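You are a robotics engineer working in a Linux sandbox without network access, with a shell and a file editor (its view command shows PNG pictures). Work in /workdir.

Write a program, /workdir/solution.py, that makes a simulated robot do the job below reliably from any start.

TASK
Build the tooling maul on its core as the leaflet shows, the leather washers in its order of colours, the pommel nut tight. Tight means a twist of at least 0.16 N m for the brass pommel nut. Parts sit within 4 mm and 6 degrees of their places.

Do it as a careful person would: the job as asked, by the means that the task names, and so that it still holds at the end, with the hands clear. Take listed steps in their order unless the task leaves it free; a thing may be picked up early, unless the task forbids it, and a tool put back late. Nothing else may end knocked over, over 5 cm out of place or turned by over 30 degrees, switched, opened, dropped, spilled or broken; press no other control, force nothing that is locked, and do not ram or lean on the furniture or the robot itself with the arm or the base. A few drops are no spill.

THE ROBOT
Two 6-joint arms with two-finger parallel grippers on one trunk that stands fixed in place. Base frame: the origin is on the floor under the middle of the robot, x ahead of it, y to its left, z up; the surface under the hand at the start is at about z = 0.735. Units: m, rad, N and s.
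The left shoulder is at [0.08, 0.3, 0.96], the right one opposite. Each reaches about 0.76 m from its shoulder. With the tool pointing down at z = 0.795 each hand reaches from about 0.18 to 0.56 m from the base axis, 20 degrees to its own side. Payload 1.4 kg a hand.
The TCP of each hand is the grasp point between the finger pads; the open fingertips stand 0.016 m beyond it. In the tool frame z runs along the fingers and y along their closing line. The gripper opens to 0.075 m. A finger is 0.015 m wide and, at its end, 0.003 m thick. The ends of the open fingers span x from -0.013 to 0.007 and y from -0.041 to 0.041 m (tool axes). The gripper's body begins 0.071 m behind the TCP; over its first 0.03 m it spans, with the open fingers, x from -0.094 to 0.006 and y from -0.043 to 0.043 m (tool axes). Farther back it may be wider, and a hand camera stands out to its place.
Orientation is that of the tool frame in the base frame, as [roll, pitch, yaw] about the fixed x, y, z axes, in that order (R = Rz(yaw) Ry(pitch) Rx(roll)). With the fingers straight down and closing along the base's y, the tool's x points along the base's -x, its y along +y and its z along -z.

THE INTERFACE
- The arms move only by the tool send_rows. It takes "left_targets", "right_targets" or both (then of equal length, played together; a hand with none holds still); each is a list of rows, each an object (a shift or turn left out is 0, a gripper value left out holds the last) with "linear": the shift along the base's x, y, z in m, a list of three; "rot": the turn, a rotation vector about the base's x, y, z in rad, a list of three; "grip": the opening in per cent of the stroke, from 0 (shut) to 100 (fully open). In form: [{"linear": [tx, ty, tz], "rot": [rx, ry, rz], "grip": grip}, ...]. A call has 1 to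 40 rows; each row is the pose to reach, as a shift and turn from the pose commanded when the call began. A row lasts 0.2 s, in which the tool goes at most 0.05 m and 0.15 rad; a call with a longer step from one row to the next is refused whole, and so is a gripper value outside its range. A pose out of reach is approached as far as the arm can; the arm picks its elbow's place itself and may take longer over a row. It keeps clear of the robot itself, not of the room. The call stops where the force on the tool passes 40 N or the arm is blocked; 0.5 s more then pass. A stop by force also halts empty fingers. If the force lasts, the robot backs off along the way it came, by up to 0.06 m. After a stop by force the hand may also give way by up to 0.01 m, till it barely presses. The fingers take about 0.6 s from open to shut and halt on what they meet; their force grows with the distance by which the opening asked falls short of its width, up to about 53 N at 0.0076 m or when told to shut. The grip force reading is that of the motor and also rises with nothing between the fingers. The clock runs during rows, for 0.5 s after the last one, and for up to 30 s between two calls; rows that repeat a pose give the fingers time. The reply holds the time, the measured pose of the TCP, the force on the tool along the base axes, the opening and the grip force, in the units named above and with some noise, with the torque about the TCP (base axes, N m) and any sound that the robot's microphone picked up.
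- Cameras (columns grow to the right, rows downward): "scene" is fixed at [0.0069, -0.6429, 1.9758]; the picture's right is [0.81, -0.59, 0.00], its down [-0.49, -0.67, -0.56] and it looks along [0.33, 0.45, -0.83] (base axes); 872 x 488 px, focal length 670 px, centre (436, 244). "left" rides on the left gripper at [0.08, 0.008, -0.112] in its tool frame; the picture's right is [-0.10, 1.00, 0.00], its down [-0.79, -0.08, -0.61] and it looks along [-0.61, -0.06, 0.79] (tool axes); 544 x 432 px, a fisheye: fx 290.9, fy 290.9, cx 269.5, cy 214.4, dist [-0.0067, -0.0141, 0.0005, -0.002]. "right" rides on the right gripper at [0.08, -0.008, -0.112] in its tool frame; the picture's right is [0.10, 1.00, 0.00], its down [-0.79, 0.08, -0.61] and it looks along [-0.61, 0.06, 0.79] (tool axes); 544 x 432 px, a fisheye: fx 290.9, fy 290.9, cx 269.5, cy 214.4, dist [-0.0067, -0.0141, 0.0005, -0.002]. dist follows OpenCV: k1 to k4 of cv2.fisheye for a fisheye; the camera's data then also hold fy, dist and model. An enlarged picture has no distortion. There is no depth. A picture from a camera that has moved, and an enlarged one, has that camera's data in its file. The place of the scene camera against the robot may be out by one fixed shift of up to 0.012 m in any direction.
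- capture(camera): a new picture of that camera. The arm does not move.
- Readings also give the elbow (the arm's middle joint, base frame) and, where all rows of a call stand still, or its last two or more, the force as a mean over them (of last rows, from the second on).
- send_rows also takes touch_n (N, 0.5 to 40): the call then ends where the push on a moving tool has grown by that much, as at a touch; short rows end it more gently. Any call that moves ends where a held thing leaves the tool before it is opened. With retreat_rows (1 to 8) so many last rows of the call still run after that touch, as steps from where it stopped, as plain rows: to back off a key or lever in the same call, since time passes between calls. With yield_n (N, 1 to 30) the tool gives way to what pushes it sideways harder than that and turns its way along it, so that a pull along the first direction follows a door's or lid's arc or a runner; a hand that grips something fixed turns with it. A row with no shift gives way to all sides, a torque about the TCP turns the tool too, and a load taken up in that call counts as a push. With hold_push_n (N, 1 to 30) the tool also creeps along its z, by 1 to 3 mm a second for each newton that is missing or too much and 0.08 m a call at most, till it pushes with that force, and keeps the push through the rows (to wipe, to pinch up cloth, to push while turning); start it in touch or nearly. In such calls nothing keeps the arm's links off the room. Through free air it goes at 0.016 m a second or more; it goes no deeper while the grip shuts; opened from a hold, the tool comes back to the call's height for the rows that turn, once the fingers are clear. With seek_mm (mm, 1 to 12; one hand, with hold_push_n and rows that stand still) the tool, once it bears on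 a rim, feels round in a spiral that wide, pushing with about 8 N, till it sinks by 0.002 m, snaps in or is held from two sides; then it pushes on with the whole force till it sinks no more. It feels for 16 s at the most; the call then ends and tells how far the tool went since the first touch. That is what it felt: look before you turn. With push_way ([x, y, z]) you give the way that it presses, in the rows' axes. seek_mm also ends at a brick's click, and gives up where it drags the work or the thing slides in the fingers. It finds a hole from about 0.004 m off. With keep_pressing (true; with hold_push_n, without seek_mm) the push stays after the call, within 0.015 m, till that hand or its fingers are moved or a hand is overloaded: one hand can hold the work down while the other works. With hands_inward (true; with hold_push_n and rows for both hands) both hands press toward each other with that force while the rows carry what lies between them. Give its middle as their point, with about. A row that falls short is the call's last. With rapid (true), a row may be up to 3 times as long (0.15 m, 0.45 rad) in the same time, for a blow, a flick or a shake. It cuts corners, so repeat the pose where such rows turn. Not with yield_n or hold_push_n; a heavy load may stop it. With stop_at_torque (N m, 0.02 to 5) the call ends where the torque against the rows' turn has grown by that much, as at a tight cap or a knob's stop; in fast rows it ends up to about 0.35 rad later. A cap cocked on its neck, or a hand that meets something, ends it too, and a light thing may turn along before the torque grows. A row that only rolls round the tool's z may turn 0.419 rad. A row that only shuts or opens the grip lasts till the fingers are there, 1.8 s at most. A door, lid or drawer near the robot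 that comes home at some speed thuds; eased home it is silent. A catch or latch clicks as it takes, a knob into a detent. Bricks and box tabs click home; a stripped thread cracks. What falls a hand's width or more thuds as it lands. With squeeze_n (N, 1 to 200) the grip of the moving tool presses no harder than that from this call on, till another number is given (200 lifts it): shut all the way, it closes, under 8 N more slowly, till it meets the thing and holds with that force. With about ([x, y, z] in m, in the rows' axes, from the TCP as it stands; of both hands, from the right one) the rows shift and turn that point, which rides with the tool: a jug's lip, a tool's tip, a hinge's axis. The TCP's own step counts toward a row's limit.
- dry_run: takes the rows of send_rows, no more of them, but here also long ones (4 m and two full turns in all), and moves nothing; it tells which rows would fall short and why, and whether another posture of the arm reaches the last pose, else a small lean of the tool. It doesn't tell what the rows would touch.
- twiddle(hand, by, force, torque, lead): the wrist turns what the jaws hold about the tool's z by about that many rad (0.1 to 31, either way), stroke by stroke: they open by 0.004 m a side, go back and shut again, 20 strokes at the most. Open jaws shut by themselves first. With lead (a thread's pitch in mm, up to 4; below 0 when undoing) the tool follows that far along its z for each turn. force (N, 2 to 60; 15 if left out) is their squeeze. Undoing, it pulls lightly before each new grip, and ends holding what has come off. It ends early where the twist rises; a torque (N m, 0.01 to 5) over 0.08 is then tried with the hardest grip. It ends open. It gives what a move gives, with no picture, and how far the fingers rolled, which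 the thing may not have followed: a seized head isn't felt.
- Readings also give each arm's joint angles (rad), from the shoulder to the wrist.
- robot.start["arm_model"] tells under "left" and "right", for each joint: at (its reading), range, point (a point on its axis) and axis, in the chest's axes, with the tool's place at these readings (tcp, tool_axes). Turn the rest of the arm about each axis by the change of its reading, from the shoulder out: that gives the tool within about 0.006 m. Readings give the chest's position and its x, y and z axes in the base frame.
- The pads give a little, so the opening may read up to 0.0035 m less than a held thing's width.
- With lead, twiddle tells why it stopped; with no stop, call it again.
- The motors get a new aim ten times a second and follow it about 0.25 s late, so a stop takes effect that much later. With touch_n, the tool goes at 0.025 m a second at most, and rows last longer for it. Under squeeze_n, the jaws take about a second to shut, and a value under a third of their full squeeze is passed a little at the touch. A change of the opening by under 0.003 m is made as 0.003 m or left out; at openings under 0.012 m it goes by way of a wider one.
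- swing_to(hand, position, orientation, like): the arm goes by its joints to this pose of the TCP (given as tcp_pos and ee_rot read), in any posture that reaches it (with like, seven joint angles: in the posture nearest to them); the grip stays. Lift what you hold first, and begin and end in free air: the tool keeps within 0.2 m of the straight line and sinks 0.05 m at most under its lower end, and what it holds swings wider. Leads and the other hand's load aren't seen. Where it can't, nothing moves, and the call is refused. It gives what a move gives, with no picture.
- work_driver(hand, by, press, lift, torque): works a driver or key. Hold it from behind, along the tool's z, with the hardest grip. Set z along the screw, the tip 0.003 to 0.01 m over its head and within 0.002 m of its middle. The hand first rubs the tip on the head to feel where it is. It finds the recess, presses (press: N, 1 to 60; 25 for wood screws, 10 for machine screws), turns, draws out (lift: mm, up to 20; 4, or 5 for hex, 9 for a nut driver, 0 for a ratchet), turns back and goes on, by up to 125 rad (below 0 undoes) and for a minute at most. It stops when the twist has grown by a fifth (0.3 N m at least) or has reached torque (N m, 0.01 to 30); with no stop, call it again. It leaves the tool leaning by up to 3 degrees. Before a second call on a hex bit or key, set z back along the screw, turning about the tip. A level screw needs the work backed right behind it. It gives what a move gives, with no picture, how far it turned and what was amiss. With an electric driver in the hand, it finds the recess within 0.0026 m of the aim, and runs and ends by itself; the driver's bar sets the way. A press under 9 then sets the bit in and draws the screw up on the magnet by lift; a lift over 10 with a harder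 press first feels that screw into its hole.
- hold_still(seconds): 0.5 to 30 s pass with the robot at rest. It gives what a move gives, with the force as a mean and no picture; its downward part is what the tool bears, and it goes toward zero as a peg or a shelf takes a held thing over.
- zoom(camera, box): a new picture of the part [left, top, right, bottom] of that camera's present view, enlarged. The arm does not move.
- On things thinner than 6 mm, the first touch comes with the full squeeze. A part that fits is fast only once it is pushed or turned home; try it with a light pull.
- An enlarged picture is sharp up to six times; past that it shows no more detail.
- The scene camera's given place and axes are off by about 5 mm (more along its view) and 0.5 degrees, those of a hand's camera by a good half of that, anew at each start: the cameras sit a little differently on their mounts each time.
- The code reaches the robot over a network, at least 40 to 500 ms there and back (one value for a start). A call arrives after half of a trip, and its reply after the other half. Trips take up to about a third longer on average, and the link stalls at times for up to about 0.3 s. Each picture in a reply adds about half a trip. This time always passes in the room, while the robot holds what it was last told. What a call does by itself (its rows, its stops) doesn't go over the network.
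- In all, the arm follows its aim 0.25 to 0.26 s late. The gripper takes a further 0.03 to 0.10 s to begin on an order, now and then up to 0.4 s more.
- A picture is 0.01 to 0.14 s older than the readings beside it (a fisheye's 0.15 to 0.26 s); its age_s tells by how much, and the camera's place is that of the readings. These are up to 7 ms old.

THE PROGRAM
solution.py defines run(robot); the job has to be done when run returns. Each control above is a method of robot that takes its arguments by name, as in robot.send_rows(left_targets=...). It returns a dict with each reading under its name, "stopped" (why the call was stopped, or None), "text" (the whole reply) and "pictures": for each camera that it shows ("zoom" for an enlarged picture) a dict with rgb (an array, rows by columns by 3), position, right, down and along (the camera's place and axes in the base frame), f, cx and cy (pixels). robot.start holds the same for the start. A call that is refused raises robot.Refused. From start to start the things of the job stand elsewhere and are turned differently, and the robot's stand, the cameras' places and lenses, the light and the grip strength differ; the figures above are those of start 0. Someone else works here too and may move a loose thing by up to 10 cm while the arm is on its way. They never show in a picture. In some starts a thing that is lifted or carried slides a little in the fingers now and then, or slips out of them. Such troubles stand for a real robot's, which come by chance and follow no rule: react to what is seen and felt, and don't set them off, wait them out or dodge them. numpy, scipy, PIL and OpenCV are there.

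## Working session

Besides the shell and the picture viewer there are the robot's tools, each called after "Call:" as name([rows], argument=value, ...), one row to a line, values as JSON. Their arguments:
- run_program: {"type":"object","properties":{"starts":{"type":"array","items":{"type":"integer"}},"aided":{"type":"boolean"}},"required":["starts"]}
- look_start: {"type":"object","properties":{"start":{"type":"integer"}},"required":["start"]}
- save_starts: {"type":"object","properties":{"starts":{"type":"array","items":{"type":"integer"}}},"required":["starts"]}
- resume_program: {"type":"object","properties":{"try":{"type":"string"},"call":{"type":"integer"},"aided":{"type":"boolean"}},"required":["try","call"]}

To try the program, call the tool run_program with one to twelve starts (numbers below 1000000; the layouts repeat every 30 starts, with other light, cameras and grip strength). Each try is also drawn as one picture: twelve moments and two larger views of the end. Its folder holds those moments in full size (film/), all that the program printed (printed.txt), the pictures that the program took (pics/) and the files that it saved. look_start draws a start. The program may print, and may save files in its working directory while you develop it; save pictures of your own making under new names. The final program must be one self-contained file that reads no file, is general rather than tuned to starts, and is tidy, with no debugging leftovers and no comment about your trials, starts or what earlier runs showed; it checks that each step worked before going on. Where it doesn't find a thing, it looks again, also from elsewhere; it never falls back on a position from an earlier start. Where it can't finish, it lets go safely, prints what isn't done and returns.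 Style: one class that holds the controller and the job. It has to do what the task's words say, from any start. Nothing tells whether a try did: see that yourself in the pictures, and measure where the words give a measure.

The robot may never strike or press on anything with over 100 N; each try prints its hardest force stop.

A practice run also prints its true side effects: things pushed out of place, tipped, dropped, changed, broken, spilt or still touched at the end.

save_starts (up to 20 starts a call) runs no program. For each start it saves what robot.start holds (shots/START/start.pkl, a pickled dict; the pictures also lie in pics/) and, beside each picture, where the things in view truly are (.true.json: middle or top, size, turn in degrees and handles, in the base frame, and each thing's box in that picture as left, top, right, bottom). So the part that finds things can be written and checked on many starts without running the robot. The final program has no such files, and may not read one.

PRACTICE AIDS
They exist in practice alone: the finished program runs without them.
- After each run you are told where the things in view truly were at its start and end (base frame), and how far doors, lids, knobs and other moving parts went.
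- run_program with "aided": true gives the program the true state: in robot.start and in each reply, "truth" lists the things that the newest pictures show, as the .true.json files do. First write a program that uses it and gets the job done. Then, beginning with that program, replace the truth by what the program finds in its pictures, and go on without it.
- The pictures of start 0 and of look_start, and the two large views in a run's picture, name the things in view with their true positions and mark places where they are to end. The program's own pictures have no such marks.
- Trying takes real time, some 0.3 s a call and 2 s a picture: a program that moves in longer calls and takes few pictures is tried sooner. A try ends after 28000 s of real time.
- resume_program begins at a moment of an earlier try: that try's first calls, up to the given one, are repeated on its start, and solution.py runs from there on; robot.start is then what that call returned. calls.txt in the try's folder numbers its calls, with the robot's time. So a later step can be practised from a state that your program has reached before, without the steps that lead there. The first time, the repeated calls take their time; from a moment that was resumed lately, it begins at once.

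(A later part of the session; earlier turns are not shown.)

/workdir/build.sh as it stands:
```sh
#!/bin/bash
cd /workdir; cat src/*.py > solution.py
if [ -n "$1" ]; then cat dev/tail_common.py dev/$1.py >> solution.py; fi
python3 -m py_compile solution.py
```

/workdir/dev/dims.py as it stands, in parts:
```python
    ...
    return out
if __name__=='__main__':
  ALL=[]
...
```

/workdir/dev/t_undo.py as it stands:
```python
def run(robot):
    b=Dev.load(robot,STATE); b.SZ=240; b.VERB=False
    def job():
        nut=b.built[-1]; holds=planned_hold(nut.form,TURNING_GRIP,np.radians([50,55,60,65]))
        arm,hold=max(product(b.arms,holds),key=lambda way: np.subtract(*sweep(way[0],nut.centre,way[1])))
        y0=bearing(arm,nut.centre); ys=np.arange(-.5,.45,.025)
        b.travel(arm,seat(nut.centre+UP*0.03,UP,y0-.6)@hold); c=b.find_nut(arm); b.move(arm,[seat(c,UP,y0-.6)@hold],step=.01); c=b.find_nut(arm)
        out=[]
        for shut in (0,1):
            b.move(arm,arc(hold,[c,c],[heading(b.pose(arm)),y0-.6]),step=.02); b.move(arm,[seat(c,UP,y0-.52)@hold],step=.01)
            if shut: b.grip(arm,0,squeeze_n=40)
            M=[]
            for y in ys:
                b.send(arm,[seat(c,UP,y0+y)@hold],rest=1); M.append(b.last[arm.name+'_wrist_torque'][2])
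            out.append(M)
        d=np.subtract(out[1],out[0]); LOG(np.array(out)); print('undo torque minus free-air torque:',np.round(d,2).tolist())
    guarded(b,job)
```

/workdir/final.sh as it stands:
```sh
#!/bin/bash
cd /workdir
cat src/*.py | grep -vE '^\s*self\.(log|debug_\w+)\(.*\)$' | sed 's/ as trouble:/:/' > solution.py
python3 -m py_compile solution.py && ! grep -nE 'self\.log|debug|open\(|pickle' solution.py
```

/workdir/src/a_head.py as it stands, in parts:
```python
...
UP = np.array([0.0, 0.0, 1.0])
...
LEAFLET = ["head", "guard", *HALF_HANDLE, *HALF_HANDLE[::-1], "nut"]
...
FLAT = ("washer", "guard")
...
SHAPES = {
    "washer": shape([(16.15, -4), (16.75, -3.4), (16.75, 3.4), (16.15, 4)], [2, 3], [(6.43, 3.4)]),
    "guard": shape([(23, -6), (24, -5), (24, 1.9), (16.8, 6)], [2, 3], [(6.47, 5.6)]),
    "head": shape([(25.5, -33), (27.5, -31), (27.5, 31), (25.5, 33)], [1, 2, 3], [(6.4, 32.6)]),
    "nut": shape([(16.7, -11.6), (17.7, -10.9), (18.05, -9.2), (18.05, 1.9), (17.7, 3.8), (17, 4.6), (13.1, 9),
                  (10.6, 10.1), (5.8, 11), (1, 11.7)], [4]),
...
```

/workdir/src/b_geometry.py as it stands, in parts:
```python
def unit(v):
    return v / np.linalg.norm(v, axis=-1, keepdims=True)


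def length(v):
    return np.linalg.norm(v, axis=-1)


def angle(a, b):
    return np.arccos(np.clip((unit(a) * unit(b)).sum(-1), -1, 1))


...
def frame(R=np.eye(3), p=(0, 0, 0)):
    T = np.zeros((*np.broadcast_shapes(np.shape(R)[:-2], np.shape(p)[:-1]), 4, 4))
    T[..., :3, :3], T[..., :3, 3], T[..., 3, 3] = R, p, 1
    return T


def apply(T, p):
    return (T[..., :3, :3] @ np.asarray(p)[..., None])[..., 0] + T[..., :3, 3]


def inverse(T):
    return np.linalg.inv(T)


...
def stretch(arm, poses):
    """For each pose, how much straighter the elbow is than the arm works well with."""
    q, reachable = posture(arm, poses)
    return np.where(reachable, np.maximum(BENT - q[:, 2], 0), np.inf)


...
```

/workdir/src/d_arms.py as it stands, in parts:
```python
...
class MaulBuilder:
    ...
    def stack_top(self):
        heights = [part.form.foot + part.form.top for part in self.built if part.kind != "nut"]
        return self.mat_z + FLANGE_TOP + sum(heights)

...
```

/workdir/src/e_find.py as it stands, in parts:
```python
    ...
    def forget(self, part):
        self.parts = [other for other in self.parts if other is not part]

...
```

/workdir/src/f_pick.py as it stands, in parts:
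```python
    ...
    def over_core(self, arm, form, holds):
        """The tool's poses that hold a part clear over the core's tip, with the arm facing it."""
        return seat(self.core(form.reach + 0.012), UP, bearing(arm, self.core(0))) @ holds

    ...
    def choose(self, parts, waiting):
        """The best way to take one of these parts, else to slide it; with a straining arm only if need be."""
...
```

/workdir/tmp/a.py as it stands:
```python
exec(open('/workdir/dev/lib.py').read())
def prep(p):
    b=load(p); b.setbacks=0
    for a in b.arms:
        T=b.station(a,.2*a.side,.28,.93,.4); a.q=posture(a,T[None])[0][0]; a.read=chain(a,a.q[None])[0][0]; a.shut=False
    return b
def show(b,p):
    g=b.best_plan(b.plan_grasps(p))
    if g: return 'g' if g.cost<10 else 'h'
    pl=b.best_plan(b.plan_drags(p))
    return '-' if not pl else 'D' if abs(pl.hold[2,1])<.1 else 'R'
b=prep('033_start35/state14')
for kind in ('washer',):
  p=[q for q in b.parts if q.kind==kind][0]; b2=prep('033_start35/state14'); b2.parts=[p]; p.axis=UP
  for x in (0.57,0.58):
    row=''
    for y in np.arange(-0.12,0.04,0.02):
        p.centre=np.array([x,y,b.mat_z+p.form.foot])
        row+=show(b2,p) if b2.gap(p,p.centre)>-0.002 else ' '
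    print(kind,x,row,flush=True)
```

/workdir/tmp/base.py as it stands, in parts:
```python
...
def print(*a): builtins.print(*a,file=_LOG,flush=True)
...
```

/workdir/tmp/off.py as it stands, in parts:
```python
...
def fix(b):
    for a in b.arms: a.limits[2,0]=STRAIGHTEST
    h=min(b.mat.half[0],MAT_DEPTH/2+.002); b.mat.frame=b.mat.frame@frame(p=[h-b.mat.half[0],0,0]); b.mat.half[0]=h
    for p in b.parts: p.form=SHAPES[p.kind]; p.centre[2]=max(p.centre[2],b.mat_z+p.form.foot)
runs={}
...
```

```bash
cd /workdir; ./build.sh t_undo; echo "STATE='/workdir/runs/046_start126/state19t.pkl'" >> solution.py
```

```text
(no output)
```

Call:
resume_program(try="046_start126", call=1108)

```text
start 126: the program ran to its end; ended at 1705 s after 86 calls; force stops 0; side effects: maul pommel is still touched; picture: runs/048_start126/film.png
truly, at the start (base frame, m): cream maul head middle [0.476, 0.082, 0.777], turned -59.0 degrees; brass guard middle [0.624, -0.181, 0.75], turned 149.0 degrees; black leather washer middle [0.351, -0.134, 0.748], turned -22.0 degrees; burgundy leather washer middle [0.573, -0.381, 0.748], turned 137.0 degrees; tan leather washer middle [0.489, 0.32, 0.748], turned 23.0 degrees; tan leather washer middle [0.548, -0.242, 0.748], turned 158.0 degrees; tan leather washer middle [0.478, -0.123, 0.748], turned -13.0 degrees; burgundy leather washer middle [0.34, -0.289, 0.748], turned -103.0 degrees; black leather washer middle [0.582, -0.086, 0.748], turned 132.0 degrees; tan leather washer middle [0.578, -0.028, 0.748], turned 66.0 degrees; tan leather washer middle [0.48, 0.225, 0.748], turned 163.0 degrees; black leather washer middle [0.363, -0.228, 0.748], turned -142.0 degrees; burgundy leather washer middle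 [0.637, -0.303, 0.748], turned 179.0 degrees; tan leather washer middle [0.647, 0.232, 0.748], turned 178.0 degrees; tan leather washer middle [0.518, -0.319, 0.748], turned 60.0 degrees; tan leather washer middle [0.353, 0.168, 0.748], turned -48.0 degrees
truly, at the end (base frame, m): cream maul head middle [0.5, -0.044, 0.801], turned -69.0 degrees; brass guard middle [0.5, -0.044, 0.84], turned 138.0 degrees; black leather washer middle [0.5, -0.044, 0.85], turned -19.0 degrees; burgundy leather washer middle [0.501, -0.044, 0.929], turned -170.0 degrees; tan leather washer middle [0.501, -0.044, 0.945], turned -35.0 degrees; tan leather washer middle [0.501, -0.044, 0.905], turned -170.0 degrees; tan leather washer middle [0.501, -0.044, 0.913], turned -13.0 degrees; burgundy leather washer middle [0.501, -0.044, 0.889], turned -103.0 degrees; black leather washer middle [0.501, -0.044, 0.969], turned 101.0 degrees; tan leather washer middle [0.501, -0.044, 0.953], turned 76.0 degrees; tan leather washer middle [0.5, -0.044, 0.874], turned 136.0 degrees; black leather washer middle [0.501, -0.044, 0.897], turned -125.0 degrees; burgundy leather washer middle [0.501, -0.044, 0.961], turned -149.0 degrees; tan leather washer middle [0.501, -0.044, 0.937], turned 149.0 degrees; tan leather washer middle [0.501, -0.044, 0.882], turned 100.0 degrees; tan leather washer middle [0.501, -0.044, 0.866], turned -59.0 degrees
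undo torque minus free-air torque: [-0.03, -0.11, -0.16, -0.28, -0.31, -0.34, -0.29, -0.3, -0.31, -0.27, -0.26, -0.22, -0.23, -0.26, -0.18, -0.14, -0.12, -0.17, -0.1, -0.14, -0.09, -0.06, -0.02, -0.01, -0.04, -0.03, -0.01, -0.01, 0.0, -0.02, -0.04, -0.04, -0.03, -0.05, -0.02, -0.08, -0.01, -0.04]
```

```bash
cd /workdir; cat tmp/off.py; cat dev/lib.py | head -40; ls shots | wc -l
```

```text
exec(open('/workdir/tmp/a.py').read().split("def show")[0])
def fix(b):
    for a in b.arms: a.limits[2,0]=STRAIGHTEST
    h=min(b.mat.half[0],MAT_DEPTH/2+.002); b.mat.frame=b.mat.frame@frame(p=[h-b.mat.half[0],0,0]); b.mat.half[0]=h
    for p in b.parts: p.form=SHAPES[p.kind]; p.centre[2]=max(p.centre[2],b.mat_z+p.form.foot)
runs={}
for d in sorted(glob.glob('/workdir/runs/0[34]*_start*/state0.pkl')): runs[int(d.split('start')[1].split('/')[0])%30]=d.split('runs/')[1][:-4]
want=[int(a) for a in sys.argv[1:]]
for n in want:
    if n not in runs: print(n,'none'); continue
    b=prep(runs[n]); fix(b); out=''; t0=time.process_time()
    for name in LEAFLET[len(b.built):]:
        s=''
        for att in range(5):
            parts=[p for p in b.parts if p.name==name]
            if not parts: s+='?'; break
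            try: pl=b.choose(parts,None)
            except Trouble: s+='-'+str(parts[0].centre[:2]); pl=Rec(part=parts[0]); break
            p=pl.part
            if pl.way is not None:
                s+=('D' if p.kind in FLAT else 'P')+'!'*int(pl.strained); p.centre=p.centre+pl.way; p.axis=UP; continue
            if pl.cost<10 or stretch(pl.arm,b.over_core(pl.arm,p.form,pl.hold[None]))[0]<.15: s+='g'+'!'*int(pl.strained); break
            s+='h'+'!'*int(pl.strained); break
        if parts:
            p=pl.part; b.forget(p); p.centre=np.r_[b.stand.centre[:2],b.stack_top()+p.form.foot]; p.axis=UP; b.built.append(p)
        out+=s+' '
    print(n,runs[n][:11],out,round(time.process_time()-t0),flush=True)
import sys,time,pickle,json,glob,os
exec(''.join(open(f).read() for f in sorted(glob.glob('/workdir/src/*.py'))))
exec(open('/workdir/dev/tail_common.py').read().replace("open('log.txt','w')","sys.stdout"))
def truth(s):
    T={}
    for f in glob.glob(f'/workdir/shots/{s%30}/pics/*.true.json'):
        for t in json.load(open(f))['things']: T[tuple(t['centre'])]=t
    return list(T.values())
def state(run):
    b=MaulBuilder.__new__(MaulBuilder); b.__dict__.update(pickle.load(open(run+'/state.pkl','rb'))); return b
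def scatter(x,y,title='',W=300,H=240,cols=None):
    im=np.full((H,W,3),255,np.uint8); x=np.asarray(x,float); y=np.asarray(y,float)
    lo=np.array([min(x.min(),0),min(y.min(),0)]); hi=np.array([max(x.max(),0),max(y.max(),0)]); sp=hi-lo+1e-9
    f=lambda a,b:(int(10+(a-lo[0])/sp[0]*(W-20)),int(H-10-(b-lo[1])/sp[1]*(H-50)))
    cv2.line(im,f(0,lo[1]),f(0,hi[1]),(200,200,200)); cv2.line(im,f(lo[0],0),f(hi[0],0),(200,200,200))
    for i,(a,b) in enumerate(zip(x,y)): cv2.circle(im,f(a,b),2,cols[i] if cols is not None else (200,0,0),-1)
    cv2.putText(im,title,(2,12),0,.42,(0,0,0)); cv2.putText(im,f'x {lo[0]:.3g}..{hi[0]:.3g} y {lo[1]:.3g}..{hi[1]:.3g}',(2,28),0,.42,(0,0,0))
    return im
def load(p):
    b=MaulBuilder.__new__(MaulBuilder); b.__dict__.update(pickle.load(open('/workdir/runs/'+p+'.pkl','rb'))); return b
def zooms(run,b):
    """yields (file, arm, rec, make_view) for each saved zoom"""
    recs=pickle.load(open(f'/workdir/runs/{run}/recs.pkl','rb')); own=[b.arms[r['arm']=='right'] for r in recs]
    cams=np.array([(r['read']@a.mount)[:3,3] for r,a in zip(recs,own)])
    for f in sorted(glob.glob(f'/workdir/runs/{run}/pics/*_zoom.json'),key=lambda f:int(os.path.basename(f).split('_')[0])):
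        j=json.load(open(f)); i=length(cams-j['position']).argmin()
        def make(f=f,j=j,i=i):
            v=b.placed(own[i],{**j,'rgb':cv2.imread(f[:-4]+'png')[:,:,::-1]},recs[i]['q']); return v
        yield f,own[i],recs[i],make
30
```

```bash
cd /workdir; cat > tmp/syn0.py <<'E'
exec(open('/workdir/tmp/off.py').read().split("want=")[0])
D={}
for n in range(30):
    b=prep(runs[n]); fix(b)
    s=apply(inverse(b.mat.frame),b.stand.centre)
    for p in b.parts:
        l=apply(inverse(b.mat.frame),p.centre); o=[q for q in b.parts if q is not p]
        D.setdefault(p.name,[]).append([*(l-s)[:2],min(length((p.centre-q.centre)[:2])-p.form.radius-q.form.radius for q in o),length((p.centre-b.stand.centre)[:2])-.0515-p.form.radius,np.degrees(angle(p.axis,UP))])
    D.setdefault('stand',[]).append([*s[:2],*b.mat.half,np.degrees(np.arctan2(b.mat.frame[1,0],b.mat.frame[0,0]))])
for k,v in D.items(): print(k,len(v)); print(np.percentile(v,[0,10,50,90,100],axis=0).T.round(3).tolist())
E
python3 tmp/syn0.py
```

```text
tan 239
[[-0.188, -0.163, -0.011, 0.133, 0.148], [-0.353, -0.135, 0.159, 0.34, 0.372], [0.018, 0.027, 0.047, 0.078, 0.15], [0.0, 0.03, 0.168, 0.286, 0.31], [0.009, 0.085, 0.162, 0.305, 31.365]]
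guard 31
[[-0.183, -0.163, 0.011, 0.126, 0.14], [-0.362, -0.299, -0.181, 0.044, 0.118], [-0.028, 0.029, 0.05, 0.076, 0.134], [0.016, 0.032, 0.119, 0.263, 0.288], [0.039, 0.067, 0.161, 0.234, 17.517]]
burgundy 120
[[-0.188, -0.171, -0.061, 0.12, 0.148], [-0.366, -0.336, -0.201, -0.009, 0.131], [0.022, 0.03, 0.052, 0.08, 0.16], [0.006, 0.044, 0.17, 0.275, 0.304], [0.019, 0.064, 0.192, 0.322, 30.968]]
nut 30
[[-0.186, -0.173, -0.044, 0.124, 0.142], [-0.307, -0.245, -0.021, 0.202, 0.302], [0.021, 0.029, 0.042, 0.069, 0.087], [0.013, 0.031, 0.143, 0.231, 0.27], [0.091, 0.121, 0.241, 0.445, 25.909]]
black 120
[[-0.182, -0.162, -0.065, 0.109, 0.147], [-0.359, -0.313, -0.017, 0.273, 0.358], [0.019, 0.029, 0.048, 0.07, 0.111], [0.004, 0.032, 0.137, 0.274, 0.298], [0.006, 0.067, 0.167, 0.29, 33.41]]
head 30
[[-0.191, -0.089, 0.033, 0.122, 0.139], [-0.183, -0.026, 0.157, 0.322, 0.357], [0.02, 0.023, 0.047, 0.09, 0.118], [0.02, 0.041, 0.112, 0.245, 0.288], [0.024, 0.054, 0.138, 0.263, 15.522]]
stand 30
[[0.004, 0.006, 0.007, 0.007, 0.007], [-0.003, -0.002, -0.0, 0.002, 0.003], [0.169, 0.169, 0.17, 0.17, 0.17], [0.368, 0.368, 0.369, 0.37, 0.371], [-45.0, -0.328, 0.0, 0.0, 0.0]]
```

```bash
cd /workdir; cat > tmp/syn.py <<'E'
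src=open('/workdir/tmp/off.py').read()
exec(src.split("want=")[0])
POOL={}; FAR=0
for n in range(30):
    b=prep(runs[n]); fix(b)
    for p in b.parts:
        POOL.setdefault(p.name,[]).append(apply(inverse(b.mat.frame),p.centre)[:2])
        FAR=max(FAR,min(length((p.centre-a.points[0])[:2]) for a in b.arms))
def make(seed):
    rng=np.random.default_rng(seed); b=prep(runs[seed%30]); fix(b); b.parts=[]
    for name in LEAFLET:
        kind=name if name in SHAPES else 'washer'; form=SHAPES[kind]
        while True:
            l=POOL[name][rng.integers(len(POOL[name]))]+rng.uniform(-.04,.04,2)
            if not(-.183<l[0]<.172-form.radius and abs(l[1])<.372): continue
            c=apply(b.mat.frame,[*l,form.foot])
            if length((c-b.stand.centre)[:2])<.0515+form.radius+.001 or min(length((c-a.points[0])[:2]) for a in b.arms)>FAR: continue
            if all(length((c-q.centre)[:2])>form.radius+q.form.radius+.018 for q in b.parts): break
        over=np.sign(l)*(np.abs(l)>b.mat.half-.002); axis=UP
        if over.any():
            t=np.radians(dict(washer=30,guard=18,nut=25,head=15)[kind]); axis=np.cos(t)*UP+np.sin(t)*(b.mat.frame[:3,:2]@unit(over))
        b.parts.append(Rec(kind=kind,name=name,form=form,centre=c,axis=axis,score=.7))
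    return b
def play(b):
    out=''
    for name in LEAFLET:
        s=''
        for att in range(5):
            parts=[p for p in b.parts if p.name==name]
            try: pl=b.choose(parts,None)
            except Trouble: s+=f'-{name}{parts[0].centre[:2].round(3).tolist()}m{apply(inverse(b.mat.frame),parts[0].centre)[:2].round(3).tolist()}'.replace(' ',''); pl=Rec(part=parts[0]); break
            p=pl.part
            if pl.way is not None:
                s+=('D' if p.kind in FLAT else 'P')+'!'*int(pl.strained); p.centre=p.centre+pl.way; p.axis=UP; continue
            if pl.cost<10 or stretch(pl.arm,b.over_core(pl.arm,p.form,pl.hold[None]))[0]<.15: s+='g'+'!'*int(pl.strained); break
            s+='h'+'!'*int(pl.strained); break
        p=pl.part; b.forget(p); p.centre=np.r_[b.stand.centre[:2],b.stack_top()+p.form.foot]; p.axis=UP; b.built.append(p)
        out+=s+' '
    return out
if __name__=='__main__':
    for seed in range(*map(int,sys.argv[1:4])):
        t0=time.process_time(); print(seed,play(make(seed)),round(time.process_time()-t0),flush=True)
E
export OMP_NUM_THREADS=1 OPENBLAS_NUM_THREADS=1; (timeout 560 python3 tmp/syn.py 0 400 2 > tmp/s0.txt 2>&1 &) ; timeout 560 python3 tmp/syn.py 1 400 2 > tmp/s1.txt 2>&1; cat tmp/s0.txt tmp/s1.txt | wc -l; cat tmp/s0.txt tmp/s1.txt | grep -E -- '-[a-z]|Error'; tail -2 tmp/s1.txt
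```

```text
49
24 g g g g g g g g g g g g g g g -tan[0.138,-0.222]m[-0.091,-0.366] h g h  19
47 g g g g g g g g g g g g g g g Dg g g g  24
49 g g g g g g g g g g g g g g g g g g g  21
```

```bash
cd /workdir; sed -i 's/if not(-.183<l\[0\]<.172-form.radius and abs(l\[1\])<.372): continue/if not(-.183<l[0]<.172-form.radius and abs(l[1])<.372) or apply(b.mat.frame,[*l,0])[0]<.18: continue/' tmp/syn.py; export OMP_NUM_THREADS=1 OPENBLAS_NUM_THREADS=1; (python3 tmp/syn.py 50 300 2 > tmp/s0.txt 2>&1 &) ; python3 tmp/syn.py 51 300 2 > tmp/s1.txt 2>&1; sleep 60; cat tmp/s0.txt tmp/s1.txt | wc -l
```

```text
Still running in the background as job /tmp/bash_jobs.1000/0c7f8f3ffe4f (pid 10696).
```

```bash
cd /workdir; sleep 570; cat tmp/s0.txt tmp/s1.txt | wc -l; cat tmp/s0.txt tmp/s1.txt | grep -E -- '-[a-z]|Error'
```

```text
161
144 g g g g g g g g g g g g g g g Dg -burgundy[0.196,-0.281]m[-0.008,-0.367] g g  22
```

```bash
cd /workdir; pkill -f tmp/syn.py; cat tmp/s0.txt tmp/s1.txt | wc -l; cat tmp/s0.txt tmp/s1.txt | grep -cE -- '-[a-z]|Error'; ./final.sh; md5sum solution.py; wc -l solution.py; tail -52 solution.py
```

```text
164
1
da888814486813e936fda38ff221cac4  solution.py
1535 solution.py
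            self.thread(arm)

    def advance(self):
        """Does the next step of the leaflet."""
        if len(self.built) == len(LEAFLET):
            self.screw_down()
            self.tight = True
            return
        arm = self.fetch(LEAFLET[len(self.built)])
        self.enter(arm)
        self.leave_on_core(arm)

    def build(self):
        """Works through the leaflet; a step that fails is done again."""
        while not self.tight:
            try:
                if self.setbacks:
                    self.recover()
                self.advance()
                self.setbacks = 0
            except (Trouble, self.robot.Refused):
                self.setbacks += 1
                if self.setbacks > MOST_SETBACKS:
                    raise

    def withdraw(self):
        """Ends with both hands empty and clear. What cannot be laid down elsewhere is set down below the hand."""
        for arm in self.arms:
            with suppress(Trouble, self.robot.Refused):
                self.free_hand(arm)
            if arm.load:
                drop = self.carried(arm).centre[2] - arm.load.form.foot - self.mat_z
                self.send(arm, [shifted(self.pose(arm), -drop * UP)], step=0.005, touch_n=12)
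                self.let_go(arm)
                self.send(arm, [above(self.pose(arm), HOVER)], step=0.015)
        with suppress(Trouble, self.robot.Refused):
            self.park_both()

    def work(self):
        try:
            self.find_cameras()
            self.survey()
            self.build()
            print("The maul is built and its pommel nut is tight.")
        except Exception as error:
            missing = ", ".join(LEAFLET[len(self.built):]) or "nothing"
            print(f"Gave up: {error}. The nut is not tight. Still to go on the core: {missing}.")
        self.withdraw()


def run(robot):
    MaulBuilder(robot).work()
```

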